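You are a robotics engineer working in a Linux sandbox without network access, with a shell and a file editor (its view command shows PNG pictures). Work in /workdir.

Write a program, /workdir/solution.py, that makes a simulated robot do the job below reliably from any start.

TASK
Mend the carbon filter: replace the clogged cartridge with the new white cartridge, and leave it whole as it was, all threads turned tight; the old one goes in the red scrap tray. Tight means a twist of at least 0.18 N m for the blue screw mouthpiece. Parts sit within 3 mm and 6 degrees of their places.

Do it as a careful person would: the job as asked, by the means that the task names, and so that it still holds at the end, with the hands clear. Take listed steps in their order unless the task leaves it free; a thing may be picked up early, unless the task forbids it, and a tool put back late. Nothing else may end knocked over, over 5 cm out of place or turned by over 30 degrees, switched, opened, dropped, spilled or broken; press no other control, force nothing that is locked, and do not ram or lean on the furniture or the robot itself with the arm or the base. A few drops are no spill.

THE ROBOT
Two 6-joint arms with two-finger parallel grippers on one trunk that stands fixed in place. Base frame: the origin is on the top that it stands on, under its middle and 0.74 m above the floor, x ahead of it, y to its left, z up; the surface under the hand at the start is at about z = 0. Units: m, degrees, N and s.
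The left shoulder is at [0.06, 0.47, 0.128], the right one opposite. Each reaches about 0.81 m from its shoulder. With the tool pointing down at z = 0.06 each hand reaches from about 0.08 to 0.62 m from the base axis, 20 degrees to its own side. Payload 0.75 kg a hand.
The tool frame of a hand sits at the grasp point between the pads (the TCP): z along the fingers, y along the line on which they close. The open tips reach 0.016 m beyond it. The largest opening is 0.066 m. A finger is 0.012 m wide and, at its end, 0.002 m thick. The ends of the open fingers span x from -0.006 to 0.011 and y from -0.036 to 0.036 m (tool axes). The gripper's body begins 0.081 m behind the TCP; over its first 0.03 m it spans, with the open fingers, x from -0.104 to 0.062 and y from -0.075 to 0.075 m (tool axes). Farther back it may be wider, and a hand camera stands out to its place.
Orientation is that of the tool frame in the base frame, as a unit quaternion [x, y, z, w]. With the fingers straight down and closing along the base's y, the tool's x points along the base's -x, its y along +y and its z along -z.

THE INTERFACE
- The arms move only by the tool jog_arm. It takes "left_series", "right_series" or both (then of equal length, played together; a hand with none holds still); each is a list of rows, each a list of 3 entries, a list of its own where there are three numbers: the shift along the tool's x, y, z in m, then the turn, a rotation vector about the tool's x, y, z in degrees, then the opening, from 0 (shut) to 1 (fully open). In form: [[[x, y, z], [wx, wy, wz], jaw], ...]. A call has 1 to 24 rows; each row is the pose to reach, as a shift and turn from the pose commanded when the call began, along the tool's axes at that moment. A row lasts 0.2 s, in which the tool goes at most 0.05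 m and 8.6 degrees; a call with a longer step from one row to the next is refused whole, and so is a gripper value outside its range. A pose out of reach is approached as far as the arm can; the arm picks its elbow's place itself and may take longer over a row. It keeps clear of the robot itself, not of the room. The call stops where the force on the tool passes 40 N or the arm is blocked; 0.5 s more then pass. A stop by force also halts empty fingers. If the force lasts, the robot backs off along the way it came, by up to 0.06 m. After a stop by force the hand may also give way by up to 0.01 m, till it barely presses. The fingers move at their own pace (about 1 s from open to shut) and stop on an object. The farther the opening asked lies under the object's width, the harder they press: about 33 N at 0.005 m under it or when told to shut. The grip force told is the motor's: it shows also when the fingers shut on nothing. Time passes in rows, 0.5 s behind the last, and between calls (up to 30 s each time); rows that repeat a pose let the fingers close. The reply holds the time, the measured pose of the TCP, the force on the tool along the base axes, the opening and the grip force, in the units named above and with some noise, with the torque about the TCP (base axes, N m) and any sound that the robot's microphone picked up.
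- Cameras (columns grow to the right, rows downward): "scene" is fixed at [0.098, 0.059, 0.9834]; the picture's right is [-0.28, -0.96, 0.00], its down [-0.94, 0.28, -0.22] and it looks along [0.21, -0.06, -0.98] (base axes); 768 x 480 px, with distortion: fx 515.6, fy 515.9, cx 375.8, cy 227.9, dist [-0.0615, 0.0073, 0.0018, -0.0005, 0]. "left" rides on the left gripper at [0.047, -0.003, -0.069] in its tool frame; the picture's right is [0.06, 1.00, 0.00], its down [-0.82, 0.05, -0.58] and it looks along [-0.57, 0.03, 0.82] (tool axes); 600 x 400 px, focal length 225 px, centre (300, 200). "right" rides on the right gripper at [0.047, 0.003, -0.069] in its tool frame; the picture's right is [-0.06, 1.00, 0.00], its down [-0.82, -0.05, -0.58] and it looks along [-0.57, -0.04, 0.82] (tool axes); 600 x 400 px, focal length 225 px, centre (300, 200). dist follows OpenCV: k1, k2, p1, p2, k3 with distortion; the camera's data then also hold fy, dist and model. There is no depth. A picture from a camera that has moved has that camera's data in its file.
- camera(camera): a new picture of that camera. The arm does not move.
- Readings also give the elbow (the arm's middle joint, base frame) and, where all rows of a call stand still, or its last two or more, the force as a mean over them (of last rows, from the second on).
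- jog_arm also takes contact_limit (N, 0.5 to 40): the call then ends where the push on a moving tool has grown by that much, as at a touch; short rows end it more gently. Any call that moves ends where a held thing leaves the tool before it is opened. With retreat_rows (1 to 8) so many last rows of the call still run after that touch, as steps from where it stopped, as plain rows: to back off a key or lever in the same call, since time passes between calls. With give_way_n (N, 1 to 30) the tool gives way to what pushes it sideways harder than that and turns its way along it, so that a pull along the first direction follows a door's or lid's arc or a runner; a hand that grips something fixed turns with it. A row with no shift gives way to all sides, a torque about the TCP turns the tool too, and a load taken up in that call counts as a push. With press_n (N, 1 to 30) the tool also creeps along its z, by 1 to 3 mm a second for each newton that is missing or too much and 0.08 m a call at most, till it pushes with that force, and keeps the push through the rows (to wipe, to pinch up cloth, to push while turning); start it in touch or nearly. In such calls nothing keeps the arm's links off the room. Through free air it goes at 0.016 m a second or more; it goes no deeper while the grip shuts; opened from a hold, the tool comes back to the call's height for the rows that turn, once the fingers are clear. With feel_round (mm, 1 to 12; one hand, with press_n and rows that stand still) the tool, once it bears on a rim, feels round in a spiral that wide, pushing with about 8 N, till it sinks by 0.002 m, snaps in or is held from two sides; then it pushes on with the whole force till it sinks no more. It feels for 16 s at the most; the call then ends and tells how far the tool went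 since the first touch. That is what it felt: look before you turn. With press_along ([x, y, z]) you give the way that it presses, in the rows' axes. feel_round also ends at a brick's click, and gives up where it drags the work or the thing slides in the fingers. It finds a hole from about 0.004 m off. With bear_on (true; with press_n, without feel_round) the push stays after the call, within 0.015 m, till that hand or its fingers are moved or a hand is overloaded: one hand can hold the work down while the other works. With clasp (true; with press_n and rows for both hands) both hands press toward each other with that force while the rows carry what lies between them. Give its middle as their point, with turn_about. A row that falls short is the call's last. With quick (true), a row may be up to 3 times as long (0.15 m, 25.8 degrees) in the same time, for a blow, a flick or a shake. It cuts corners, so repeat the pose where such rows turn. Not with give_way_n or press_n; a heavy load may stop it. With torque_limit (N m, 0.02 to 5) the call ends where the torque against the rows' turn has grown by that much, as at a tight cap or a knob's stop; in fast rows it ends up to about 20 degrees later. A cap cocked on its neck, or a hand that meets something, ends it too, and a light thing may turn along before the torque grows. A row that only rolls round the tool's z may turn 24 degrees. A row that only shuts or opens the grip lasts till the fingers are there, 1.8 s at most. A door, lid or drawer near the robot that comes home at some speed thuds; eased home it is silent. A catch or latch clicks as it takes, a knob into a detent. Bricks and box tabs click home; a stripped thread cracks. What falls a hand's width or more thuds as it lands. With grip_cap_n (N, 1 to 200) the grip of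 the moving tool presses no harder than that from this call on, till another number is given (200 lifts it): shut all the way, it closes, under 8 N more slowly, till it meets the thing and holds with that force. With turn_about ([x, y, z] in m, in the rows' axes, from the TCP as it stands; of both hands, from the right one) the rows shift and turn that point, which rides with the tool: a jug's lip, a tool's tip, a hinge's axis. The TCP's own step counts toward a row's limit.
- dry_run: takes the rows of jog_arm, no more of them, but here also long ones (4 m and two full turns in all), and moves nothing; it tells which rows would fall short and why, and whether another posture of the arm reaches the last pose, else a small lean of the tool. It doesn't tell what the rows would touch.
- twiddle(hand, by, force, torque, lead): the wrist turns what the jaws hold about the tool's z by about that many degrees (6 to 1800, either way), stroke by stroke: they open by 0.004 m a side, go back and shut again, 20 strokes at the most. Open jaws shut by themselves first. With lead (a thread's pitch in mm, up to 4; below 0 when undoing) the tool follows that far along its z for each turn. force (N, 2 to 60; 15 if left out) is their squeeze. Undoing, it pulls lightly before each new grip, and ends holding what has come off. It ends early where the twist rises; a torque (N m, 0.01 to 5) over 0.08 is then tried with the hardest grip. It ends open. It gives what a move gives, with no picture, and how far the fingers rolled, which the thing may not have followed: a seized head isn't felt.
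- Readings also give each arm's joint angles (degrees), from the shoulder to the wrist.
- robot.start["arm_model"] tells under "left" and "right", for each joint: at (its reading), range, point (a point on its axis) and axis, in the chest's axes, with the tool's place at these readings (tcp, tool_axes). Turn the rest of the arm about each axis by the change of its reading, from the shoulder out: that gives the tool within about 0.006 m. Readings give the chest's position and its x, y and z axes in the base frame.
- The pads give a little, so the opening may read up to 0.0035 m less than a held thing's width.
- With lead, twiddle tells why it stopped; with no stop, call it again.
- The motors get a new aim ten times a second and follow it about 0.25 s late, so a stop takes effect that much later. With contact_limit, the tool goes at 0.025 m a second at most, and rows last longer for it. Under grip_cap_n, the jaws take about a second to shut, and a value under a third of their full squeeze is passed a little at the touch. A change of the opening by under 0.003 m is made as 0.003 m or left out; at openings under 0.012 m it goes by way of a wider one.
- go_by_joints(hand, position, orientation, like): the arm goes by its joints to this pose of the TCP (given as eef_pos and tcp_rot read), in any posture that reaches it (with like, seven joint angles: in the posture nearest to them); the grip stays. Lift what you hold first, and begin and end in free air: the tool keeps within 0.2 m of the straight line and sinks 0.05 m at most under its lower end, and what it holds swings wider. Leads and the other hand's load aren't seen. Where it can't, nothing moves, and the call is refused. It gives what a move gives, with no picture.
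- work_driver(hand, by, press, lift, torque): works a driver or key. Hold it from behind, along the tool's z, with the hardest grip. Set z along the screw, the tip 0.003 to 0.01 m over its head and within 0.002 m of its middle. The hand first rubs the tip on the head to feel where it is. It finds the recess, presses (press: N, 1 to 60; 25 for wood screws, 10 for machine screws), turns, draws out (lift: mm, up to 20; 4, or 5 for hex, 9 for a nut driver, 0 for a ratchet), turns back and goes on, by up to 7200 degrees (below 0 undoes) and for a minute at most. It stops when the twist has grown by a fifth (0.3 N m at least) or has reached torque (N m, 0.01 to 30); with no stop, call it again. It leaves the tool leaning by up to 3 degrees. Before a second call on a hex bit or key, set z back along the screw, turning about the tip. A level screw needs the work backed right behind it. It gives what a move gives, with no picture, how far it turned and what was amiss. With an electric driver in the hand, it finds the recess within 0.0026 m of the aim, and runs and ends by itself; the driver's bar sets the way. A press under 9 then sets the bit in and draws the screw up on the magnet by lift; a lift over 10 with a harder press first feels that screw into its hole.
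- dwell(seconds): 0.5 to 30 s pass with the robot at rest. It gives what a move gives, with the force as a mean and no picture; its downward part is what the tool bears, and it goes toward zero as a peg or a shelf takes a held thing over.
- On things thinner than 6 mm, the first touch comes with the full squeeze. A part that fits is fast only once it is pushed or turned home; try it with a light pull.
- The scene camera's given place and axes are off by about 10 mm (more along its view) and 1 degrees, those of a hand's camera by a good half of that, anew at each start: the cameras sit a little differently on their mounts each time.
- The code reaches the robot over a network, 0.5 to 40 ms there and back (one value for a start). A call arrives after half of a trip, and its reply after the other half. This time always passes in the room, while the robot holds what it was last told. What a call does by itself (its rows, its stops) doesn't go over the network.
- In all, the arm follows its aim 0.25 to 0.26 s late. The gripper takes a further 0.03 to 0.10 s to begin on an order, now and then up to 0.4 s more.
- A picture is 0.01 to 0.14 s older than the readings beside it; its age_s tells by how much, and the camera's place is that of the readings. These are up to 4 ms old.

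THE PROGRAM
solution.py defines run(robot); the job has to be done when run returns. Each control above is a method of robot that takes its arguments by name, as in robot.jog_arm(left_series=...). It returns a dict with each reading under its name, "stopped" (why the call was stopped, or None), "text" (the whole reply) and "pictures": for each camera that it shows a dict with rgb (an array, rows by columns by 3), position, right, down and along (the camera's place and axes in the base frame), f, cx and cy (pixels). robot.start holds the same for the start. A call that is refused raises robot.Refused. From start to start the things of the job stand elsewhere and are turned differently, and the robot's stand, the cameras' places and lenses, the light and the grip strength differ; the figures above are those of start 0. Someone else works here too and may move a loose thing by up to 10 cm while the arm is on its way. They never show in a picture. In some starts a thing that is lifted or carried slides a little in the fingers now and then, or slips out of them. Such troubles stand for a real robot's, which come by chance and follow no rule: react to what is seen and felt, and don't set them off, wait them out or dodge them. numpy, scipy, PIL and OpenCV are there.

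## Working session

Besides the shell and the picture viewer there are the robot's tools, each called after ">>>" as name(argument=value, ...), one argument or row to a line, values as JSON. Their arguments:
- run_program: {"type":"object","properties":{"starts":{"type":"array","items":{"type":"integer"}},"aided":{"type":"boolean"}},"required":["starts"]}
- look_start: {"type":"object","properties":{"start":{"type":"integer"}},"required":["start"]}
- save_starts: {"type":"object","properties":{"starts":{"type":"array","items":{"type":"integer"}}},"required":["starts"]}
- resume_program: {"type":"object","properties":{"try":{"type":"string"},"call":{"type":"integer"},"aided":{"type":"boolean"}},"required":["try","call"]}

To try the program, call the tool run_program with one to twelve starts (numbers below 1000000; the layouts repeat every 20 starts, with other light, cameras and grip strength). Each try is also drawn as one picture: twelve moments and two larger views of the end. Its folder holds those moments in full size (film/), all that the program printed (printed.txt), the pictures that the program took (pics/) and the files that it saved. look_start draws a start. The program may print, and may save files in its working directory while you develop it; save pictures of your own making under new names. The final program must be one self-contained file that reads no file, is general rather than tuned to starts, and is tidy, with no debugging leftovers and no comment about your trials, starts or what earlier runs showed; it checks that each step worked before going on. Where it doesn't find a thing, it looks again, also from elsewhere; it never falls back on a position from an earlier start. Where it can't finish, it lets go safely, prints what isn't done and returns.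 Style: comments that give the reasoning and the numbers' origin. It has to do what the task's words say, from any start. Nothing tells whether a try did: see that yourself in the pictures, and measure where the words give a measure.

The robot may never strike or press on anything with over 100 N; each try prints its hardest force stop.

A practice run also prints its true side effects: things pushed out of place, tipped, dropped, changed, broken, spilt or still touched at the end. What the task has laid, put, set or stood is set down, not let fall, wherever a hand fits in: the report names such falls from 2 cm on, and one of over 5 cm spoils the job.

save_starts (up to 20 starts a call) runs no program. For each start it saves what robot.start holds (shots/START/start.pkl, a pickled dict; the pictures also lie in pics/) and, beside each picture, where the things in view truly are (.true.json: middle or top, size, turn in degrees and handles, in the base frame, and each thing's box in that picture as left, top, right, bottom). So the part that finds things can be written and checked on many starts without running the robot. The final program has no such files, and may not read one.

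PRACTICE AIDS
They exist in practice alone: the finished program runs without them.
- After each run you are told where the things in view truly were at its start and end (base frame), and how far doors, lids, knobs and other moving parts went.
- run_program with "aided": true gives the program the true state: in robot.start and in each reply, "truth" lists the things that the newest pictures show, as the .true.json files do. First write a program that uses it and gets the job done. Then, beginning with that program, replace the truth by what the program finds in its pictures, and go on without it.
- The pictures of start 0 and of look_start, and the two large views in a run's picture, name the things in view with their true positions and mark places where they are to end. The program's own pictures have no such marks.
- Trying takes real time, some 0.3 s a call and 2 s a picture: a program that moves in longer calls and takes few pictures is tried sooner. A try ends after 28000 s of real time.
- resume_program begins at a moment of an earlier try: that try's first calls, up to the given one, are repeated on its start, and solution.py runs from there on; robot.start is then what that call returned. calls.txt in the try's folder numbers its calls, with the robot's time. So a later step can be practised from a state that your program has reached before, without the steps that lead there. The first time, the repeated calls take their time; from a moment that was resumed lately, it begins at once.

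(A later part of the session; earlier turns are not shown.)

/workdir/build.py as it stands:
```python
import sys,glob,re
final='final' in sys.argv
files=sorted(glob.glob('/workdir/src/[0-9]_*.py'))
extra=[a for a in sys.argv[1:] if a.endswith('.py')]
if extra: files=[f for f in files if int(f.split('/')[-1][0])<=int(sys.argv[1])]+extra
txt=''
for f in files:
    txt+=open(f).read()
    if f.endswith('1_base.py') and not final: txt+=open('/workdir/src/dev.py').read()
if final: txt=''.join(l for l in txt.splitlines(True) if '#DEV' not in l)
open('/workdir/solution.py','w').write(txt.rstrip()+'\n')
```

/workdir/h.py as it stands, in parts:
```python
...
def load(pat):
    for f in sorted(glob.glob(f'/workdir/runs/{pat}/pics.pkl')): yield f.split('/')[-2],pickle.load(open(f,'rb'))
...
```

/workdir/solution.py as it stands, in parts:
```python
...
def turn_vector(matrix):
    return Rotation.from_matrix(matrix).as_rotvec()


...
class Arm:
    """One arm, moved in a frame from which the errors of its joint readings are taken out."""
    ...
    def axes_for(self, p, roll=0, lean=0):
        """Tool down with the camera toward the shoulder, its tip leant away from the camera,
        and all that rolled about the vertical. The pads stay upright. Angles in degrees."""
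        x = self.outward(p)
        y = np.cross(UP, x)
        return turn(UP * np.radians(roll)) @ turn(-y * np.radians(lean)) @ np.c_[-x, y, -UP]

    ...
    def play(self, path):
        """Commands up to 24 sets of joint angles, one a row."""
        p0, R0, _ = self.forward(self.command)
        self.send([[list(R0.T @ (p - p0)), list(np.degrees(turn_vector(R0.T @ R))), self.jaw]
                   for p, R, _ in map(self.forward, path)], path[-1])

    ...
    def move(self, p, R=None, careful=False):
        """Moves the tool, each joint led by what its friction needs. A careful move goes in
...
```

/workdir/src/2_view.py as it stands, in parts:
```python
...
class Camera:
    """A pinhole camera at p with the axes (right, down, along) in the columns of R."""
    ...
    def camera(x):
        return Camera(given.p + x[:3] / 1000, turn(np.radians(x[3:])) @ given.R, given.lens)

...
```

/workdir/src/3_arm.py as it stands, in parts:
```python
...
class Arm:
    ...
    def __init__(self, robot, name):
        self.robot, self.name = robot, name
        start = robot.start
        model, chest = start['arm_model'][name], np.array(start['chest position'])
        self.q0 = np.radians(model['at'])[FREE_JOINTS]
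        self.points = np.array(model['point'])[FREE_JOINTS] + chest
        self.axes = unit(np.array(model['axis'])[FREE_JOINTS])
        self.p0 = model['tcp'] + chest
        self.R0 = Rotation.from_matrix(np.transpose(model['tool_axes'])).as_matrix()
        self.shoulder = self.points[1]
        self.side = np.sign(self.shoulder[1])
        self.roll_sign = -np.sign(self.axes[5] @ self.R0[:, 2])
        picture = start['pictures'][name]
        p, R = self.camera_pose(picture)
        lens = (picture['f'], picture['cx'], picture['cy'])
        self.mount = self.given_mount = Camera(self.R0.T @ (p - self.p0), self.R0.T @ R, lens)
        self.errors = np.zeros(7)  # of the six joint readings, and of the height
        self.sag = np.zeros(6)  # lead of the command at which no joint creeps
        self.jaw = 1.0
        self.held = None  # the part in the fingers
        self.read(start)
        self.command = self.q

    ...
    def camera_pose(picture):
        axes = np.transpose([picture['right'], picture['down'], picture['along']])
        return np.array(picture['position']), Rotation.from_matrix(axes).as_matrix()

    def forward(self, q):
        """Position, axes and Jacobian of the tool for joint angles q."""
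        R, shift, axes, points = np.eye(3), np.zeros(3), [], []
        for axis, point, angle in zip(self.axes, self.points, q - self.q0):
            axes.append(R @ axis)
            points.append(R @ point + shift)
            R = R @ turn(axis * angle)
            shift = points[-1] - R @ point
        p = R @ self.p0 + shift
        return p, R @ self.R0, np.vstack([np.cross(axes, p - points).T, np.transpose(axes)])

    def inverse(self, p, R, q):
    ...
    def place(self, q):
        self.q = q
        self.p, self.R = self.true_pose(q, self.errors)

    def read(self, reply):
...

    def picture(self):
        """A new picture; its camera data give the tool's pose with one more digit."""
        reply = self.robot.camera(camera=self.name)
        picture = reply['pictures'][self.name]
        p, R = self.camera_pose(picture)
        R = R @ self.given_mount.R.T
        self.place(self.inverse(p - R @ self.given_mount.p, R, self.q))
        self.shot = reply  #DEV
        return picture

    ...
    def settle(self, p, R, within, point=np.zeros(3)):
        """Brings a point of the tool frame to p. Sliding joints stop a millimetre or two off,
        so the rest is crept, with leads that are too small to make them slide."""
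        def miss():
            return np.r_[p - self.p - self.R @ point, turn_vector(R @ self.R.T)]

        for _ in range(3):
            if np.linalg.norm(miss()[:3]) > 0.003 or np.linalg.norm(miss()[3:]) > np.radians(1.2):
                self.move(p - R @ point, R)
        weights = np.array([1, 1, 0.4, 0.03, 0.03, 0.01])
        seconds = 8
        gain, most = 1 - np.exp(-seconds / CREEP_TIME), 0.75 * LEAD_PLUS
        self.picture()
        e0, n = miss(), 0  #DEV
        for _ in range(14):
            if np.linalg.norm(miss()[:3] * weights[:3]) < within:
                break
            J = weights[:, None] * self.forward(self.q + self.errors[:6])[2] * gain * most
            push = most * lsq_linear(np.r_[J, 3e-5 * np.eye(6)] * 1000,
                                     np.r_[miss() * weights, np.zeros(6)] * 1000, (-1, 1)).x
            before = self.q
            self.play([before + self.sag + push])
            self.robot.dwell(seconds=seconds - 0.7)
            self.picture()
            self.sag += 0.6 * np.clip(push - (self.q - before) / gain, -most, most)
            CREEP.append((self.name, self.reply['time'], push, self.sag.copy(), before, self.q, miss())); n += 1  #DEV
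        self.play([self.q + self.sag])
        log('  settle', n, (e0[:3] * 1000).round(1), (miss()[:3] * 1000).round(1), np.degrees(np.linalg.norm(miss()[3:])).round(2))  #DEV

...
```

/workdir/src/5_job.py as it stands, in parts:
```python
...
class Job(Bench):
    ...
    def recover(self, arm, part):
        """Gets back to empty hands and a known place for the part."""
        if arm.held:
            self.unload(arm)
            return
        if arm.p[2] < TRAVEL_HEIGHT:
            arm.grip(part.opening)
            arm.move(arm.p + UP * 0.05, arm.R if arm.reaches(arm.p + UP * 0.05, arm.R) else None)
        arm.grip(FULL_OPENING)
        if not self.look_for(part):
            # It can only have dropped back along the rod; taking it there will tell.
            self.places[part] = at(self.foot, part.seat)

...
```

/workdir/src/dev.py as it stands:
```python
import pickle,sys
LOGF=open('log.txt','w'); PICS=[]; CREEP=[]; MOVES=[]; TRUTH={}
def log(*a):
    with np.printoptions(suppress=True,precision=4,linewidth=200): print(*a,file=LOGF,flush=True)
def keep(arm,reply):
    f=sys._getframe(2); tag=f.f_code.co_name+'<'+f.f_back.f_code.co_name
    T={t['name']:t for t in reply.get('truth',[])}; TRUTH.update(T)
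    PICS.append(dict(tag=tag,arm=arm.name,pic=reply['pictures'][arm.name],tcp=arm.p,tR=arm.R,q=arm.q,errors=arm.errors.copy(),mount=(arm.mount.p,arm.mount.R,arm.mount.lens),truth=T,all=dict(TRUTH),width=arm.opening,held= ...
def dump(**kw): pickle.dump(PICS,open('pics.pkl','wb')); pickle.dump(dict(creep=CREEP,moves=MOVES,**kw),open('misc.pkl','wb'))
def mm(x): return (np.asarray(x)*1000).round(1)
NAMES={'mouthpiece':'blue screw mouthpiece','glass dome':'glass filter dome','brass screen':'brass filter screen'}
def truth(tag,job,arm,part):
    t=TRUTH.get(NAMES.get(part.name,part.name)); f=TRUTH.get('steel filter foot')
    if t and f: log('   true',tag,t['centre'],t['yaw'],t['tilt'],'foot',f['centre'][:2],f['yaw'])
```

View /workdir/runs/023_start3/bare.png

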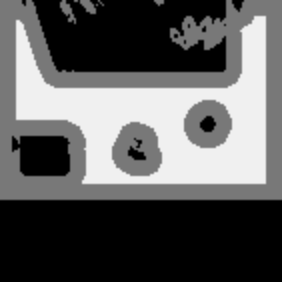

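```bash
cd /workdir && python3 -c "
import pickle,numpy as np
from scipy.spatial.transform import Rotation as Ro
np.set_printoptions(suppress=True,precision=3,linewidth=200)
S=pickle.load(open('shots/3/start.pkl','rb')); print(S['arm_model']['left']); print({k:v for k,v in S['pictures']['left'].items() if k!='rgb'})
for s in range(8):
  S=pickle.load(open(f'shots/{s}/start.pkl','rb'))
  for a in ('left','right'):
    m=S['arm_model'][a]; R0=Ro.from_matrix(np.transpose(m['tool_axes'])); R=Ro.from_quat(S[a+'_tcp_rot'])
    print(s,a,(np.array(m['tcp'])+S['chest position']-S[a+'_eef_pos'])*1000,np.degrees((R0*R.inv()).as_rotvec()),S['chest axes'][0],S['chest position'],R.inv().apply(S['pictures'][a]['position']-S[a+'_eef_pos'])*1000)
"
```

```text
{'at': [49.33, 1.24, 0.0, 80.92, -0.02, 98.45, 49.3], 'range': [[-175.0, 175.0], [-104.0, 70.0], [0.0, 0.0], [2.0, 178.0], [-175.0, 175.0], [-105.0, 126.0], [-175.0, 175.0]], 'point': [[0.06, 0.47, -0.048], [0.06, 0.47, 0.0], [0.06, 0.47, 0.0], [0.103, 0.4199, 0.2987], [0.2322, 0.2697, 0.326], [0.2967, 0.1945, 0.3396], [0.296, 0.1954, 0.2349]], 'axis': [[0.0, 0.0, -1.0], [0.7584, 0.6518, 0.0], [0.0, 0.0, 0.0], [0.7584, 0.6518, 0.0], [-0.6457, 0.7513, -0.1364], [0.7584, 0.6518, 0.0003], [0.0068, -0.0083, 0.9999]], 'slides': [False, False, False, False, False, False, False], 'tcp': [0.2954, 0.1962, 0.1399], 'tool_axes': [[-1.0, -0.0004, 0.006], [-0.0004, 1.0, 0.0083], [-0.006, 0.0083, -0.9999]]}
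{'position': array([0.249, 0.192, 0.336]), 'right': array([-0.06 ,  0.998,  0.009]), 'down': array([0.82 , 0.044, 0.571]), 'along': array([ 0.569,  0.042, -0.821]), 'f': 225.4, 'cx': 300.0, 'cy': 200.0, 'age_s': 0.035}
0 left [ 0.  -0.3  0.1] [-0.063  0.026 -0.031] [1.0, 0.0004, 0.0] [-0.0, -0.0, 0.1281] [ 47.348  -3.415 -68.361]
0 right [-0.1  0.   0.3] [-0.069  0.031 -0.037] [1.0, 0.0004, 0.0] [-0.0, -0.0, 0.1281] [ 47.55    2.3   -69.248]
1 left [ 0.   0.  -0.3] [ 0.04  -0.023 -0.003] [1.0, 0.0, 0.0] [0.0, 0.0001, 0.1278] [ 47.383  -2.417 -68.057]
1 right [ 0.1  0.2 -0.1] [-0.08   0.052  0.043] [1.0, 0.0, 0.0] [0.0, 0.0001, 0.1278] [ 47.116   3.645 -69.25 ]
2 left [ 0.3 -0.3 -0.1] [ 0.057  0.012 -0.055] [1.0, 0.0004, 0.0] [0.0001, -0.0001, 0.128] [ 46.147  -3.417 -68.171]
2 right [ 0.  -0.2  0. ] [-0.012 -0.003 -0.014] [1.0, 0.0004, 0.0] [0.0001, -0.0001, 0.128] [ 46.153   2.294 -69.559]
3 left [-0.1 -0.2 -0.2] [ 0.017 -0.     0.023] [1.0, 0.0, 0.0] [-0.0001, -0.0002, 0.1279] [ 47.11   -3.654 -68.15 ]
3 right [-0.1 -0.5  0. ] [-0.017 -0.006 -0.026] [1.0, 0.0, 0.0] [-0.0001, -0.0002, 0.1279] [ 47.213   1.462 -69.24 ]
4 left [-0.1  0.   0. ] [ 0.029  0.029 -0.037] [1.0, 0.0004, 0.0] [-0.0, 0.0001, 0.128] [ 47.711  -1.978 -68.344]
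4 right [-0.1  0.2  0. ] [ 0.046 -0.012 -0.095] [1.0, 0.0004, 0.0] [-0.0, 0.0001, 0.128] [ 47.6     3.674 -69.138]
5 left [-0.2  0.2  0.1] [ 0.075 -0.     0.023] [1.0, 0.0, 0.0] [-0.0001, -0.0, 0.128] [ 47.543  -2.184 -68.236]
5 right [0.  0.1 0. ] [-0.04   0.012  0.029] [1.0, 0.0, 0.0] [-0.0001, -0.0, 0.128] [ 47.007   3.502 -69.057]
6 left [-0.2 -0.2  0. ] [ 0.069 -0.005 -0.043] [1.0, 0.0, 0.0] [-0.0002, -0.0, 0.128] [ 47.447  -2.416 -68.25 ]
6 right [-0.2 -0.1  0. ] [ 0.034  0.103 -0.061] [1.0, 0.0, 0.0] [-0.0002, -0.0, 0.128] [ 47.402   3.473 -69.238]
7 left [ 0.2  0.  -0.1] [ 0.08   0.086 -0.077] [1.0, 0.0004, 0.0] [0.0001, 0.0001, 0.1279] [ 47.617  -2.557 -68.339]
7 right [ 0.2  0.1 -0.1] [ 0.006 -0.075 -0.057] [1.0, 0.0004, 0.0] [0.0001, 0.0001, 0.1279] [ 47.703   3.333 -69.443]
```

```bash
cd /workdir && python3 - <<'EOF'
import pickle
P=pickle.load(open('runs/023_start3/pics.pkl','rb')); print({k:v for k,v in P[5]['pic'].items() if k!='rgb'})
s=open('src/3_arm.py').read()
old=s[s.index("    def picture(self):"):s.index("        self.shot = reply  #DEV")]
new='''    def picture(self):
        """A new picture; its camera data give the tool's axes with one more digit."""
        reply = self.robot.camera(camera=self.name)
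        picture = reply['pictures'][self.name]
        self.read(reply)
        R = self.camera_pose(picture)[1] @ self.given_mount.R.T
        self.place(self.inverse(self.reading['eef_pos'], R, self.q))
'''
s=s.replace(old,new)
open('src/3_arm.py','w').write(s)
EOF
python3 build.py
```

```text
{'position': array([ 0.2829, -0.1474,  0.317 ]), 'right': array([-0.7785,  0.6277, -0.001 ]), 'down': array([0.5151, 0.6397, 0.5705]), 'along': array([ 0.3587,  0.4436, -0.8213]), 'f': 225.4, 'cx': 300.0, 'cy': 200.0, 'age_s': 0.014}
```

>>> run_program(
  starts=[3],
  aided=true,
)

```text
start 3: the program crashed; ended at 3 s after 3 calls; force stops 0; side effects: none; picture: runs/024_start3/film.png
truly, at the start (base frame, m): white cartridge middle [0.344, -0.114, 0.031], turned -152.0 degrees; glass filter dome middle [0.305, 0.052, 0.065], turned -90.0 degrees; blue screw mouthpiece middle [0.305, 0.052, 0.121], turned -90.0 degrees; scrap top [0.265, 0.287, 0.015], turned -90.0 degrees; steel filter foot middle [0.316, 0.052, 0.064], turned -90.0 degrees; red scrap tray middle [0.265, 0.287, 0.02], turned -90.0 degrees; green work board middle [0.415, 0.052, 0.006], turned -90.0 degrees; filter leaflet middle [0.572, 0.052, 0.144], turned -90.0 degrees
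truly, at the end (base frame, m): white cartridge middle [0.344, -0.114, 0.031], turned -152.0 degrees; glass filter dome middle [0.305, 0.052, 0.065], turned -90.0 degrees; blue screw mouthpiece middle [0.305, 0.052, 0.121], turned -90.0 degrees; scrap top [0.265, 0.287, 0.015], turned -90.0 degrees; red scrap tray middle [0.265, 0.287, 0.02], turned -90.0 degrees; steel filter foot middle [0.316, 0.052, 0.064], turned -90.0 degrees; green work board middle [0.415, 0.052, 0.006], turned -90.0 degrees; filter leaflet middle [0.572, 0.052, 0.144], turned -90.0 degrees
Traceback (most recent call last):
  File "solution.py", line 1222, in run
    job.mend()
    ~~~~~~~~^^
  File "solution.py", line 1209, in mend
    self.survey()
    ~~~~~~~~~~~^^
  File "solution.py", line 713, in survey
    other, other_share = fit_mount(arm.picture(), arm.given_mount)
                                   ~~~~~~~~~~~^^
  File "solution.py", line 407, in picture
    self.read(reply)
    ~~~~~~~~~^^^^^^^
  File "solution.py", line 398, in read
    self.opening = float(self.reading['grip_width'])
                         ~~~~~~~~~~~~^^^^^^^^^^^^^^
KeyError: 'grip_width'
```

```bash
cd /workdir && python3 - <<'EOF'
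s=open('src/3_arm.py').read()
old=s[s.index("        picture = start['pictures'][name]"):s.index("        self.errors = np.zeros(7)")]
s=s.replace(old,"        self.mount = self.given_mount = self.read_mount(start['pictures'][name])\n")
old=s[s.index("    def picture(self):"):s.index("        self.shot = reply  #DEV")]
new='''    def picture(self):
        """A new picture; its camera data give the tool's pose with one more digit."""
        reply = self.robot.camera(camera=self.name)
        picture = reply['pictures'][self.name]
        p, R = self.camera_pose(picture)
        R = R @ self.given_mount.R.T
        self.place(self.inverse(p - R @ self.given_mount.p, R, self.q))
'''
s=s.replace(old,new)
s=s.replace('''    def forward(self, q):''','''    def read_mount(self, first):
        """The camera in the tool frame as the robot has it. The first picture's place is
        rounded to a millimetre, so that is taken from new ones."""
        mount, places = self.R0.T @ self.camera_pose(first)[1], []
        for _ in range(3):
            tcp = self.robot.dwell(seconds=0.5)[self.name + '_eef_pos']
            p, R = self.camera_pose(self.robot.camera(camera=self.name)['pictures'][self.name])
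            places.append(mount @ R.T @ (p - tcp))
        log('given', mm(places).tolist())  #DEV
        return Camera(np.mean(places, 0), mount, (first['f'], first['cx'], first['cy']))

    def forward(self, q):''')
open('src/3_arm.py','w').write(s)
EOF
python3 build.py
```

```text
(no output)
```

>>> run_program(
  starts=[3],
  aided=true,
)

```text
start 3: the program ran to its end; ended at 1531 s after 1112 calls; force stops 0; side effects: none; picture: runs/025_start3/film.png
truly, at the start (base frame, m): white cartridge middle [0.344, -0.114, 0.031], turned -152.0 degrees; glass filter dome middle [0.305, 0.052, 0.065], turned -90.0 degrees; blue screw mouthpiece middle [0.305, 0.052, 0.121], turned -90.0 degrees; scrap top [0.265, 0.287, 0.015], turned -90.0 degrees; steel filter foot middle [0.316, 0.052, 0.064], turned -90.0 degrees; red scrap tray middle [0.265, 0.287, 0.02], turned -90.0 degrees; green work board middle [0.415, 0.052, 0.006], turned -90.0 degrees; filter leaflet middle [0.572, 0.052, 0.144], turned -90.0 degrees
truly, at the end (base frame, m): glass filter dome middle [0.304, 0.051, 0.065], turned -92.0 degrees; blue screw mouthpiece middle [0.304, 0.052, 0.121], turned 5.0 degrees; clogged cartridge middle [0.268, 0.285, 0.035], turned -71.0 degrees; scrap top [0.265, 0.287, 0.015], turned -90.0 degrees; red scrap tray middle [0.265, 0.287, 0.02], turned -90.0 degrees; filter leaflet middle [0.572, 0.052, 0.144], turned -90.0 degrees; steel filter foot middle [0.315, 0.051, 0.064], turned -92.0 degrees; green work board middle [0.415, 0.052, 0.006], turned -90.0 degrees
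The filter is mended.
```

```bash
cd /workdir && grep -v "^   cal\|true screw" runs/025_start3/log.txt | cut -c1-170 | awk '/mouth \[/{n++; if(n%3) next} {print}'
```

```text
given [[47.2, -3.6, -68.2], [47.1, -3.7, -68.1], [47.1, -3.6, -68.1]]
given [[47.3, 1.9, -69.4], [47.3, 1.8, -69.4], [47.3, 1.9, -69.3]]
mount 0.9722222222222222 0.9722222222222222 [-0.1 -0.1 -0. ]
mount 1.0 1.0 [-0.1 -0.1  0.1]
foot [0.3064 0.0446 0.0187] 0.7916666666666666 57
cal right 9 [-0.41  0.07 -0.21 -0.08  2.44 -1.03] -1.0 [0.3006 0.0495 0.011 ] 0.36343924799315797
cal left 9 [ 0.01 -0.18  0.49  0.14  1.3  -0.13] 0.0 [0.2973 0.051  0.011 ] 0.32816806737130866
survey [0.2973 0.051  0.011 ] tray [0.2591 0.287  0.015 ] 0.95 white [ 0.3365 -0.1142  0.011 ] 1.0 easel 0.4723443345569965 1160
  foot [-0.  -0.4  0. ] 0.74 53
  settle 0 [0.1 0.5 0.2] [ 0.9 -0.1  0.3] 0.14
  foot [-0.3  0.2  0. ] 0.6 41
  settle 1 [-0.6  1.1 -1.2] [ 1.  -0.5 -0.5] 0.4
  mouth [ -0.9   0.4 103.5] 0.82 125.8
  foot [-0.1 -0.3  0. ] 0.62 40
  settle 1 [-0.9  0.4 -1.3] [ 0.5 -1.2 -0.1] 0.45
  foot [0.4 0.1 0. ] 0.66 42
  mouth [ -1.1  -0.1 104.2] 0.81 125.4
  settle 3 [-1.1 -0.1 -0.9] [ 0.5 -0.5 -0.5] 0.18
  mouth [ -0.4   0.2 106.9] 0.84 126.3
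  mouth [ -0.2   0.3 109.3] 0.84 126.3
  mouth [ -0.1  -0.  109.9] 0.83 125.2
BRING mouthpiece aside left [0.2974 0.0507 0.1105] [0.2373 0.161  0.011 ] t 300.2 lean 0.0 roll [np.float64(-0.0), np.float64(0.0)]
  foot [-0.4 -0.2  0. ] 0.71 51
  settle 0 [0.6 1.  0.2] [1.1 0.4 0.2] 0.14
  foot [0.  0.3 0. ] 0.61 42
  settle 0 [0.8 0.2 1. ] [ 1.6 -0.3  1.1] 0.13
  held mouthpiece 0.0305 0.85 [-0.3  0.1 -0.3] [ 0.1  0.2 18.3]
  hand mouthpiece 0.84 0.85  [ 0.1  0.  -0.3] [ 0.1 -0.1  0. ]
  hand mouthpiece 0.86 0.87  [-0.   0.1 -0.4] [ 0.5 -0.1  0. ]
  lower mouthpiece [-0.1 -0.   0.5]
  place mouthpiece [ 0.5 -0.6 -0.2] 0.81
BRING glass dome aside left [0.2971 0.0507 0.027 ] [0.3373 0.171  0.011 ] t 348.1 lean 0.0 roll [np.float64(0.0), np.float64(-0.0)]
  foot [-0.1 -0.3  0. ] 0.69 50
  settle 0 [-0.3  0.7 -1.5] [ 0.3  0.5 -1.5] 0.15
  foot [-0.1  0.4  0. ] 0.52 31
  settle 1 [-0.3  1.2 -0.5] [ 0.4  0.4 -0.6] 0.11
  held glass dome 0.056 0.93 [-0.4 -0.4 -0.1] [ 0.5 -0.9 58.9]
  hand glass dome 0.91 0.91  [-0.1 -0.   0. ] [ 0.1  0.  -0. ]
  hand glass dome 0.91 0.91  [-0.2 -0.   0. ] [ 0.1 -0.  -0. ]
  lower glass dome [-0.1 -0.9 -0.8]
  place glass dome [ 0.4 -0.7 -0.6] 1.0
BRING brass screen aside left [0.2969 0.0508 0.071 ] [ 0.1973 -0.029   0.011 ] t 421.2 lean 6.0 roll [np.float64(-0.0), np.float64(60.0)]
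  foot [ 0.8 -0.5  0. ] 0.96 69
  settle 0 [-0.5  0.9  0.1] [0.5 0.2 0. ] 0.07
  foot [-0.7  0.2  0. ] 0.7 38
  settle 1 [-0.7  1.2 -0.1] [ 0.1  0.  -1.6] 0.68
  held brass screen 0.0157 0.8 [ 0.2 -0.4 -0.6] [ 0.7 -0.7 21.7]
  hand brass screen 1.0 1.0  [-0.1 -0.2 -0.5] [-0.5  0.1 -0.1]
  hand brass screen 1.0 1.0  [-0.3 -0.2 -0.5] [-0.3  0.1 -0. ]
  lower brass screen [0.8 0.2 0.1]
  place brass screen [ 1.2  0.1 -0.2] 1.0
BRING clogged cartridge in the scrap tray left [0.2969 0.0505 0.031 ] [0.2591 0.287  0.015 ] t 484.2 lean 0.0 roll [np.float64(0.0), np.float64(-0.0)]
  foot [ 0.2 -0.1  0. ] 0.94 68
  settle 0 [ 0.3  1.2 -1.7] [ 0.8  0.7 -1.8] 0.53
  foot [-0.3  0.2  0. ] 0.5 26
  settle 1 [-0.5  1.3 -1.3] [ 0.5 -0.6 -0.8] 0.66
  held clogged cartridge 0.0412 0.6 [-0.3 -0.3 -0.3] [ 0.2 -0.  31.1]
  tray [ 0.7 -1.   0. ] 0.98
  hand clogged cartridge 0.77 0.77  [ 0.2  0.1 -0.1] [-0.5 -0.3  0. ]
  hand clogged cartridge 0.48 0.56  [-0.2 -0.  -0.5] [ 0.2 -0.2  0. ]
  lower clogged cartridge [ 1.1 -1.8 -0.4]
BRING white cartridge on the rod right [ 0.3365 -0.1142  0.011 ] [0.2968 0.0506 0.031 ] t 79.1 lean 10.0 roll [np.float64(0.0), np.float64(0.0)]
  place white cartridge [ 0.9  0.  -0.7] 0.97
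  settle 8 [ 2.1 -2.  -1.2] [ 0.6 -0.5  0.5] 0.16
  place white cartridge [-0.2 -0.1 -0.9] 0.96
  settle 0 [ 0.6 -0.   0.8] [-0.3 -0.6  0.8] 0.42
  held white cartridge 0.0409 0.83 [ 0.1 -0.2 -0.7] [-0.5  0.3 29.3]
  hand white cartridge 0.86 0.87  [ 0.2 -0.  -0.1] [-0.2  0.1  0. ]
  foot [0.9 2.  0. ] 0.54 30
  hand white cartridge 0.59 0.61  [-0.3 -0.3  0.3] [ 0.1  0.3 -0. ]
  settle 0 [-0.9 -0.9 -0.9] [-2.8 -0.1 -1.8] 1.2
  foot [-0.1  0.1  0. ] 0.56 31
  hand white cartridge 0.52 0.55  [-0.3 -0.1  0.2] [ 0.1  0.1 -0. ]
  settle 7 [-1.3  0.6 -0.1] [-0.5 -0.1  2.6] 2.53
  foot [ 0.2 -0.3  0. ] 0.55 30
  hand white cartridge 0.48 0.5  [-0.7 -0.4  0.5] [ 0.3  0.4 -0.1]
  settle 1 [1.8 1.  2.2] [-0.1  0.5  4.2] 0.42
  foot [-0.1  0.4  0. ] 0.57 32
  hand white cartridge 0.47 0.55  [-0.5 -0.3  0.5] [ 0.   0.4 -0. ]
  settle 5 [ 0.3  0.8 -1.5] [-1.   0.1 -0.5] 0.32
   true aim [0.304, 0.051, 0.137] -138.0 0 foot [0.316, 0.052] -90.0
  sink 10.5 10.0 10.8
  foot [ 0.1 -0.   0. ] 0.51 29
  hand white cartridge 0.47 0.52  [-0.7 -0.4  0.6] [ 0.2  0.5 -0. ]
  entered white cartridge [ 0.4 -0.7 -6.1]
  hand white cartridge 0.47 0.53  [-0.8 -0.4  0.7] [ 0.3  0.5 -0.1]
  hand white cartridge 0.41 0.4  [ 0.1 -0.  -0. ] [ 0.5  0.7 -0.1]
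  lower white cartridge [ 0.1 -1.1  1.4]
BRING brass screen on the rod left [ 0.1985 -0.0289  0.011 ] [0.2977 0.0528 0.071 ] t 568.5 lean 4.0 roll [np.float64(-90.0), np.float64(-0.0)]
  place brass screen [-0.7 -0.7  0.1] 1.0
  settle 0 [-0.4  0.9 -0.8] [-0.5  1.1 -3.7] 0.94
  place brass screen [-0.   0.2  0. ] 0.9
  settle 3 [ 0.8  1.9 -0.2] [-0.1 -1.1 -1.1] 0.94
  held brass screen 0.0165 1.0 [-0.  -0.3  0.2] [ 0.  -0.8 20.8]
  hand brass screen 1.0 1.0  [ 0.1 -0.1 -0.1] [-0.6  0.1  0. ]
  foot [-0.6 -2.2  0. ] 0.71 45
  hand brass screen 1.0 1.0  [-0.1 -0.   0.1] [-1.  -0.   0.1]
  settle 0 [ 0.9 -0.   0.1] [ 1.7 -0.8  0.2] 0.58
  foot [-0.2 -0.2  0. ] 0.72 42
  hand brass screen 1.0 1.0  [-0.1 -0.   0.1] [-1.  -0.1  0.1]
   true aim [0.304, 0.051, 0.129] 64.0 1 foot [0.316, 0.052] -90.0
  sink 10.3 10.0 12.0
  foot [-0.   0.2  0. ] 0.81 47
  hand brass screen 1.0 1.0  [-0.1 -0.   0.3] [-0.7  0.   0. ]
  entered brass screen [-0.4  0.5 -7.3]
  hand brass screen 1.0 1.0  [-0.1 -0.   0.3] [-0.7  0.   0. ]
  hand brass screen 0.86 0.86  [-0.1 -0.   0.1] [-0.9 -0.   0.1]
  lower brass screen [ 0.5 -0.6 -0.2]
BRING glass dome on the rod left [0.3377 0.1703 0.011 ] [0.2969 0.0507 0.027 ] t 940.4 lean 0.0 roll [np.float64(0.0), np.float64(-0.0)]
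  place glass dome [-0.  -0.1 -0.7] 1.0
  settle 0 [1.  0.6 1.7] [1.6 0.2 1.6] 0.48
  place glass dome [-0.4  0.1 -0.9] 0.91
  settle 1 [-1.5 -0.6  0.4] [-0.  -0.1 -0.2] 0.49
  held glass dome 0.0557 0.91 [-0.5 -0.8 -0.7] [ 0.4 -0.6 58.3]
  hand glass dome 0.91 0.91  [-0.2 -0.1  0. ] [0.2 0.1 0. ]
  foot [ 0.4 -0.3  0. ] 0.76 55
  hand glass dome 0.92 0.92  [-0.2 -0.2  0. ] [ 0.1  0.1 -0. ]
  settle 0 [-0.1 -0.8  2.8] [ 0.6 -1.6  2.8] 0.85
  foot [-0.7  0.1  0. ] 0.57 39
  hand glass dome 0.91 0.91  [-0.2 -0.1  0. ] [ 0.1  0.1 -0. ]
  settle 6 [-1.6  1.4 -1.5] [ 0.6 -0.7 -0.1] 0.4
  foot [ 0.1 -0.2  0. ] 0.62 40
  hand glass dome 0.92 0.92  [-0.1 -0.2  0.1] [ 0.   0.2 -0. ]
   true aim [0.304, 0.052, 0.085] -89.0 1 foot [0.316, 0.052] -90.0
  sink 10.0 12.0 10.8
  foot [-0.  -0.2  0. ] 0.6 37
  hand glass dome 0.89 0.89  [-0.2 -0.2  0.1] [ 0.   0.2 -0. ]
  entered glass dome [-0.1  0.  -6.6]
  hand glass dome 0.9 0.89  [-0.2 -0.2  0.1] [ 0.   0.2 -0. ]
  hand glass dome 0.92 0.92  [-0.3 -0.2  0.1] [ 0.2  0.2 -0. ]
  lower glass dome [ 0.6 -0.7 -0.2]
BRING mouthpiece on the rod left [0.2378 0.1604 0.011 ] [0.2968 0.0502 0.1105] t 1074.9 lean 0.0 roll [np.float64(0.0), np.float64(-0.0)]
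  place mouthpiece [-0.   0.1 -0.4] 0.85
  settle 0 [ 0.3 -0.9  0.9] [ 0.8 -1.3  0.8] 0.21
  place mouthpiece [-0.3  0.2  0.1] 0.87
  settle 3 [-1.4  1.5 -0. ] [ 0.8 -0.7  0.2] 0.35
  held mouthpiece 0.0305 0.87 [-0.6  0.   0.3] [-0.3  0.3 19.5]
  hand mouthpiece 0.86 0.86  [ 0.   0.1 -0.1] [ 0.2 -0.1  0. ]
  foot [0.4 0.1 0. ] 0.7 45
  hand mouthpiece 0.85 0.85  [-0.   0.   0.5] [-0.4 -0.  -0. ]
  settle 4 [0.7 3.1 0.5] [ 1.9 -0.6  0. ] 0.72
  foot [-0.4  0.2  0. ] 0.74 45
  hand mouthpiece 0.85 0.85  [-0.1  0.   0.4] [-0.4 -0.  -0. ]
  settle 2 [ 1.  -1.2  0.7] [ 0.5 -0.2  0.5] 0.36
  foot [0.6 0.1 0. ] 0.66 41
  hand mouthpiece 0.85 0.86  [-0.   0.1  0.4] [-0.5 -0.1 -0. ]
  settle 2 [0.5 0.3 0.6] [ 0.6 -0.4 -0.1] 0.22
  foot [-0.3 -0.   0. ] 0.67 42
  hand mouthpiece 0.86 0.86  [-0.1  0.   0.4] [-0.5 -0.  -0. ]
   true aim [0.305, 0.051, 0.138] 22.0 0 foot [0.316, 0.052] -90.0
  sink 10.3 12.0 10.4
  foot [ 0.1 -0.3  0. ] 0.75 44
  hand mouthpiece 0.86 0.86  [-0.2  0.   0.4] [0.8 0.1 0. ]
  entered mouthpiece [ 0.   0.6 -5.8]
  hand mouthpiece 0.86 0.86  [-0.2  0.   0.4] [0.8 0.1 0. ]
  hand mouthpiece 0.86 0.85  [-0.1  0.   0.3] [-0.3  0.  -0. ]
  lower mouthpiece [-0.1  0.7 -0.3]
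  foot [ 0.1 -0.   0. ] 0.74 53
  settle 0 [0.1 0.4 0.5] [ 0.9 -0.2  0.7] 0.12
  foot [0.1 0.2 0. ] 0.62 41
  settle 1 [0.5 0.6 2. ] [ 0.8 -0.2  0.5] 0.37
  mouth [ -0.9   0.6 109.4] 0.83 123.4
  foot [-0.4  0.4  0. ] 0.66 42
  settle 1 [-0.9  0.6  1.1] [ 0.7 -0.3  0.4] 0.55
  mouth [ -0.4  -0.3 107.6] 0.85 123.0
  foot [-0.7  0.2  0. ] 0.68 43
  mouth [ -0.7   1.  106.2] 0.85 122.7
  settle 2 [-0.7  1.   1.8] [0.5 0.4 0.6] 0.38
  foot [-0.3 -0.3  0. ] 0.64 41
  settle 2 [-1.  -0.1  1.7] [ 0.4 -0.2  0.6] 0.16
  mouth [ -0.6   0.5 104.2] 0.79 123.9
  foot [0.1 0.  0. ] 0.66 42
  settle 1 [-1.   0.9  0.8] [ 0.5 -0.5 -0. ] 0.16
  mouth [ -1.1   0.3 102.5] 0.8 123.7
  foot [0.2 0.  0. ] 0.64 41
  settle 4 [-1.1  0.3  0.8] [ 0.7 -0.6  0.6] 0.28
  twists [0.21 0.25 0.31 0.31]
   true tight [0.304, 0.052, 0.121] 31.0 0 foot [0.315, 0.052] -91.0
```

View /workdir/runs/025_start3/film.png

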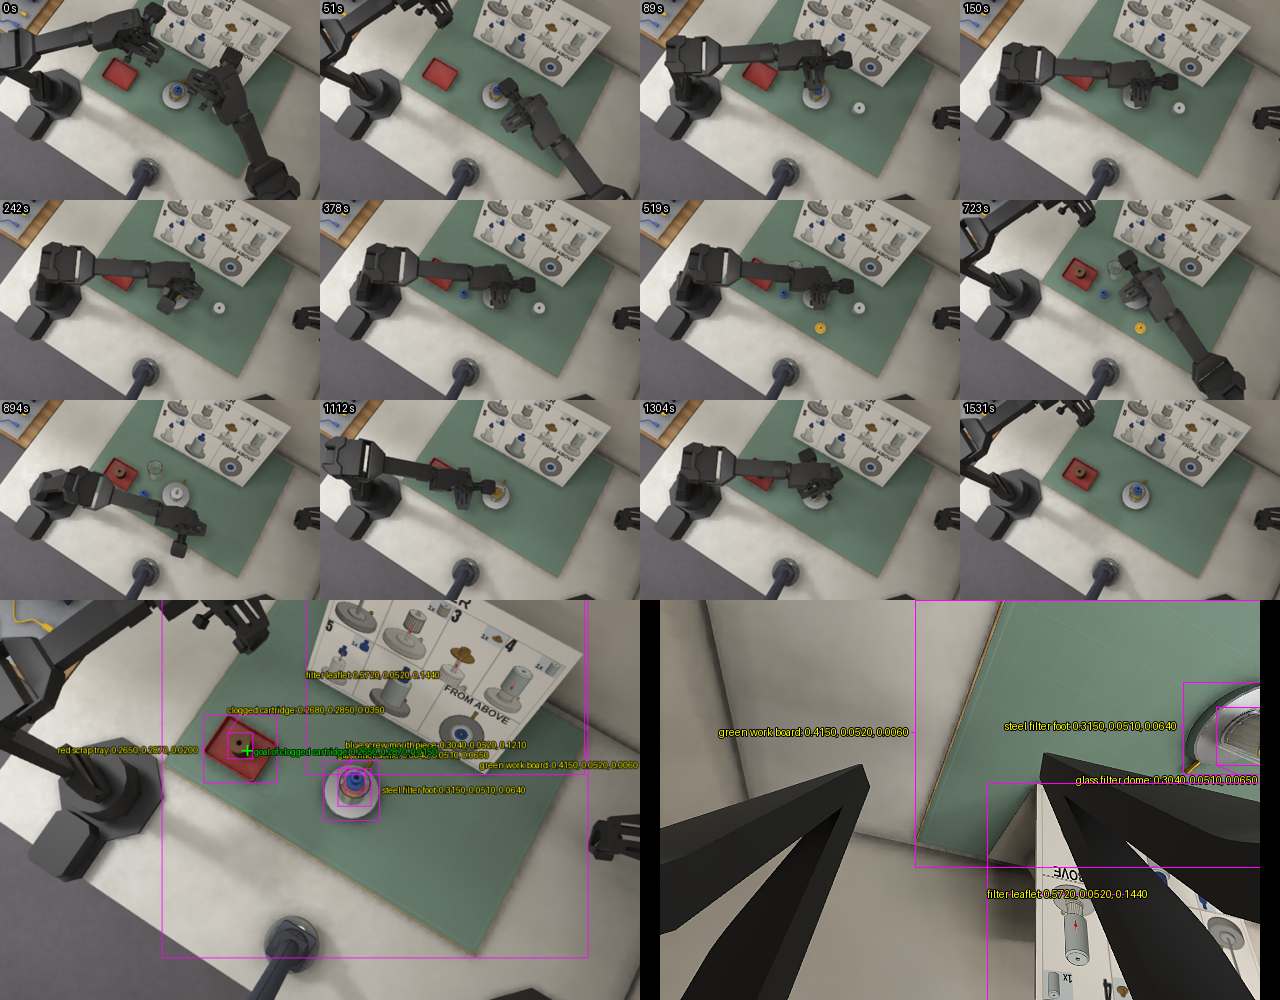

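```bash
cd /workdir && cp solution.py v1_dev.py && cat > src/probe.py <<'EOF'
def run(robot):
    L,R=Arm(robot,'left'),Arm(robot,'right')
    R.move(np.array([.38,-.33,.25]))
    X=L
    for p,roll in (([.3,.07,.18],0),([.25,.1,.13],0),([.3,.07,.1+.08],-90)):
        p=np.array(p); Rr=X.axes_for(p,roll); X.move(p,Rr); X.move(p,Rr)
        def n(t): log(t.ljust(8),mm(X.p-p),np.degrees(turn_vector(X.R@Rr.T)).round(2),np.degrees(X.command-X.q-X.sag).round(2),X.reply['time'])
        n('moved'); X.picture(); n('pic'); X.read(robot.dwell(seconds=.5)); n('dwell'); X.picture(); n('pic'); X.play([X.command]); n('same'); X.picture(); n('pic'); X.play([X.q+X.sag]); n('play'); X.picture(); n('pic'); X.read(robot.dwell(seconds=8)); n('dwell'); X.picture(); n('pic')
EOF
python3 build.py 3 src/probe.py
```

```text
(no output)
```

>>> run_program(
  starts=[3],
  aided=true,
)

```text
start 3: the program ran to its end; ended at 62 s after 53 calls; force stops 0; side effects: none; picture: runs/026_start3/film.png
truly, at the start (base frame, m): white cartridge middle [0.344, -0.114, 0.031], turned -152.0 degrees; glass filter dome middle [0.305, 0.052, 0.065], turned -90.0 degrees; blue screw mouthpiece middle [0.305, 0.052, 0.121], turned -90.0 degrees; scrap top [0.265, 0.287, 0.015], turned -90.0 degrees; steel filter foot middle [0.316, 0.052, 0.064], turned -90.0 degrees; red scrap tray middle [0.265, 0.287, 0.02], turned -90.0 degrees; green work board middle [0.415, 0.052, 0.006], turned -90.0 degrees; filter leaflet middle [0.572, 0.052, 0.144], turned -90.0 degrees
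truly, at the end (base frame, m): white cartridge middle [0.344, -0.114, 0.031], turned -152.0 degrees; glass filter dome middle [0.305, 0.052, 0.065], turned -90.0 degrees; blue screw mouthpiece middle [0.305, 0.052, 0.121], turned -90.0 degrees; scrap top [0.265, 0.287, 0.015], turned -90.0 degrees; steel filter foot middle [0.316, 0.052, 0.064], turned -90.0 degrees; green work board middle [0.415, 0.052, 0.006], turned -90.0 degrees; red scrap tray middle [0.265, 0.287, 0.02], turned -90.0 degrees; filter leaflet middle [0.572, 0.052, 0.144], turned -90.0 degrees
```

```bash
cd /workdir && cat runs/026_start3/log.txt
```

```text
given [[47.2, -3.6, -68.2], [47.1, -3.7, -68.1], [47.1, -3.6, -68.1]]
given [[47.3, 1.9, -69.4], [47.3, 1.8, -69.4], [47.3, 1.9, -69.3]]
moved    [-0.3  1.6 -2.8] [ 0.74  0.37 -0.06] [ 0.04 -0.05 -0.24 -0.06  0.04  0.04] 16.6
pic      [ 0.4  0.7 -2.5] [ 0.81  0.33 -0.04] [ 0.02 -0.33  0.26  0.02 -0.23 -0.  ] 16.6
dwell    [-0.3  1.5 -2.8] [ 0.74  0.37 -0.06] [ 0.04 -0.07 -0.21 -0.06  0.03  0.04] 17.7
pic      [ 0.4  0.7 -2.5] [ 0.82  0.33 -0.04] [ 0.02 -0.33  0.26  0.03 -0.23 -0.  ] 17.7
same     [-0.3  1.5 -2.8] [ 0.74  0.37 -0.06] [ 0.04 -0.07 -0.21 -0.06  0.03  0.04] 18.5
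pic      [ 0.4  0.7 -2.5] [ 0.82  0.33 -0.04] [ 0.02 -0.33  0.26  0.03 -0.23 -0.  ] 18.5
play     [-0.3  1.5 -2.8] [ 0.74  0.37 -0.06] [ 0.01  0.26 -0.47 -0.08  0.26  0.04] 19.3
pic      [ 0.5  0.7 -2.5] [ 0.82  0.32 -0.04] [ 0.01 -0.01  0.02  0.   -0.    0.01] 19.3
dwell    [-0.2  1.2 -2.7] [ 0.78  0.22 -0.06] [-0.06  0.23 -0.4   0.07  0.26 -0.04] 27.9
pic      [ 0.6  0.4 -2.3] [ 0.82  0.31 -0.05] [-0.   -0.08  0.16  0.01 -0.08  0.01] 27.9
moved    [ 0.4  1.3 -1. ] [ 0.51 -0.04  0.12] [-0.03  0.07 -0.11  0.06  0.12 -0.05] 32.5
pic      [ 1.   0.7 -0.9] [0.62 0.05 0.05] [ 0.01 -0.17  0.24  0.03 -0.14  0.07] 32.5
dwell    [ 0.4  1.4 -1.2] [ 0.67 -0.01  0.12] [-0.05 -0.03 -0.02  0.1  -0.04 -0.07] 33.6
pic      [ 1.   0.8 -1.1] [0.64 0.05 0.05] [ 0.01 -0.17  0.2   0.04 -0.12  0.08] 33.6
same     [ 0.3  1.4 -1.3] [ 0.67 -0.01  0.12] [-0.06 -0.02 -0.04  0.1  -0.02 -0.08] 34.4
pic      [ 0.9  0.8 -1.3] [0.66 0.05 0.05] [ 0.   -0.17  0.19  0.04 -0.11  0.06] 34.4
play     [ 0.3  1.5 -1.4] [ 0.67 -0.01  0.12] [-0.05  0.16 -0.26  0.06  0.12 -0.14] 35.2
pic      [ 0.9  0.8 -1.4] [0.67 0.06 0.04] [-0.   -0.01 -0.01  0.    0.01  0.  ] 35.2
dwell    [-0.   1.8 -2.4] [ 0.67 -0.01  0.02] [-0.07  0.19 -0.5   0.06  0.33 -0.06] 43.8
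pic      [ 0.8  1.2 -2.1] [0.73 0.06 0.04] [-0.   -0.01 -0.15  0.03  0.09 -0.  ] 43.8
moved    [-0.1  0.8 -2.6] [0.3  0.2  0.34] [ 0.01 -0.08 -0.11  0.    0.04  0.01] 50.9
pic      [ 0.1 -0.8 -2.6] [0.39 0.25 0.28] [-0.08 -0.48  0.53  0.   -0.29 -0.01] 50.9
dwell    [-0.1  0.8 -2.6] [0.3  0.2  0.34] [ 0.01 -0.08 -0.11  0.    0.04  0.01] 51.9
pic      [ 0.2 -0.7 -2.5] [0.39 0.25 0.28] [-0.06 -0.48  0.54  0.01 -0.31 -0.01] 51.9
same     [-0.   0.8 -2.6] [0.3  0.2  0.34] [ 0.02 -0.09 -0.09  0.    0.03  0.02] 52.7
pic      [ 0.2 -0.7 -2.5] [0.4  0.25 0.28] [-0.06 -0.48  0.54  0.01 -0.32 -0.01] 52.7
play     [-0.   0.8 -2.5] [0.3  0.2  0.34] [ 0.08  0.39 -0.61 -0.01  0.33  0.03] 53.5
pic      [ 0.2 -0.7 -2.5] [0.4  0.24 0.28] [-0.    0.   -0.01  0.    0.01 -0.  ] 53.5
dwell    [ 0.7  0.  -1.8] [0.3  0.2  0.34] [ 0.1   0.16 -0.12 -0.01  0.07  0.05] 62.1
pic      [ 1.  -1.6 -1.6] [0.3  0.18 0.27] [ 0.02 -0.17  0.43  0.01 -0.15  0.03] 62.1
```

```bash
cd /workdir && python3 - <<'EOF'
s=open('src/3_arm.py').read()
old=s[s.index("    def read_mount("):s.index("    def forward(self, q):")]
s=s.replace(old,'')
s=s.replace("        self.mount = self.given_mount = self.read_mount(start['pictures'][name])\n","""        picture = start['pictures'][name]
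        p, R = self.camera_pose(picture)
        lens = (picture['f'], picture['cx'], picture['cy'])
        self.mount = self.given_mount = Camera(self.R0.T @ (p - self.p0), self.R0.T @ R, lens)
""")
old=s[s.index("    def picture(self):"):s.index("        self.shot = reply  #DEV")]
new='''    def picture(self):
        """A new picture; its camera data give the tool's axes with one more digit."""
        reply = self.robot.camera(camera=self.name)
        picture = reply['pictures'][self.name]
        R = self.camera_pose(picture)[1] @ self.given_mount.R.T
        self.place(self.inverse(self.reading['eef_pos'], R, self.q))
'''
s=s.replace(old,new)
s=s.replace("            self.robot.dwell(seconds=seconds - 0.7)\n","            self.read(self.robot.dwell(seconds=seconds - 1.2))\n")
open('src/3_arm.py','w').write(s)
EOF
python3 build.py
cat > rep.py <<'EOF'
import sys,glob,re,numpy as np
np.set_printoptions(suppress=True,precision=1,linewidth=200)
def nums(s): return np.array([float(x) for x in re.findall(r'-?\d+\.?\d*(?:e-?\d+)?',s)])
S=[];E=[];F=[];H={};Lo=[];Pl=[]
for d in sorted(glob.glob(f'runs/{sys.argv[1]}*'),key=lambda d:int(d.split('start')[1])):
    try: T=open(d+'/log.txt').read().splitlines()
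    except: continue
    ent=[nums(l[l.index('['):]) for l in T if l.startswith('  entered')]
    tw=[l[9:] for l in T if l.startswith('  twists')]
    st=[nums(l) for l in T if l.startswith('  settle')]; S+=st; E+=ent
    F+=[nums(l) for l in T if l.startswith('  foot')]; Lo+=[nums(l[l.index('['):]) for l in T if l.startswith('  lower')]; Pl+=[nums(l[l.index('['):]) for l in T if l.startswith('  place')]
    print(d[5:],'legs',sum(l.startswith('BRING') for l in T),'creeps',int(sum(s[0] for s in st)),'entered',np.array([e[2] for e in ent]),tw)
    for l in T:
        if l.startswith(('RETRY','STOP','look_for','TOPPLE')) or 'SLID' in l: print('      ',l[:150])
for n,A in (('entered',E),('foot',F),('lower',Lo),('place',Pl)):
    if A:
        A=np.array([a[:4] if n in('foot','place') else a[:3] for a in A]); print(n,len(A),'xy 50/90/100',np.percentile(np.hypot(A[:,0],A[:,1]),[50,90,100]),'z',np.percentile(A[:,2],[0,10,50,90,100]),'q',np.percentile(A[:,-1]*100,[0,5,50]) if A.shape[1]>3 else '')
S=np.array(S); print('settle n',np.percentile(S[:,0],[50,90,100]),'angle',np.percentile(S[:,7],[50,90,100]))
EOF
```

```text
(no output)
```

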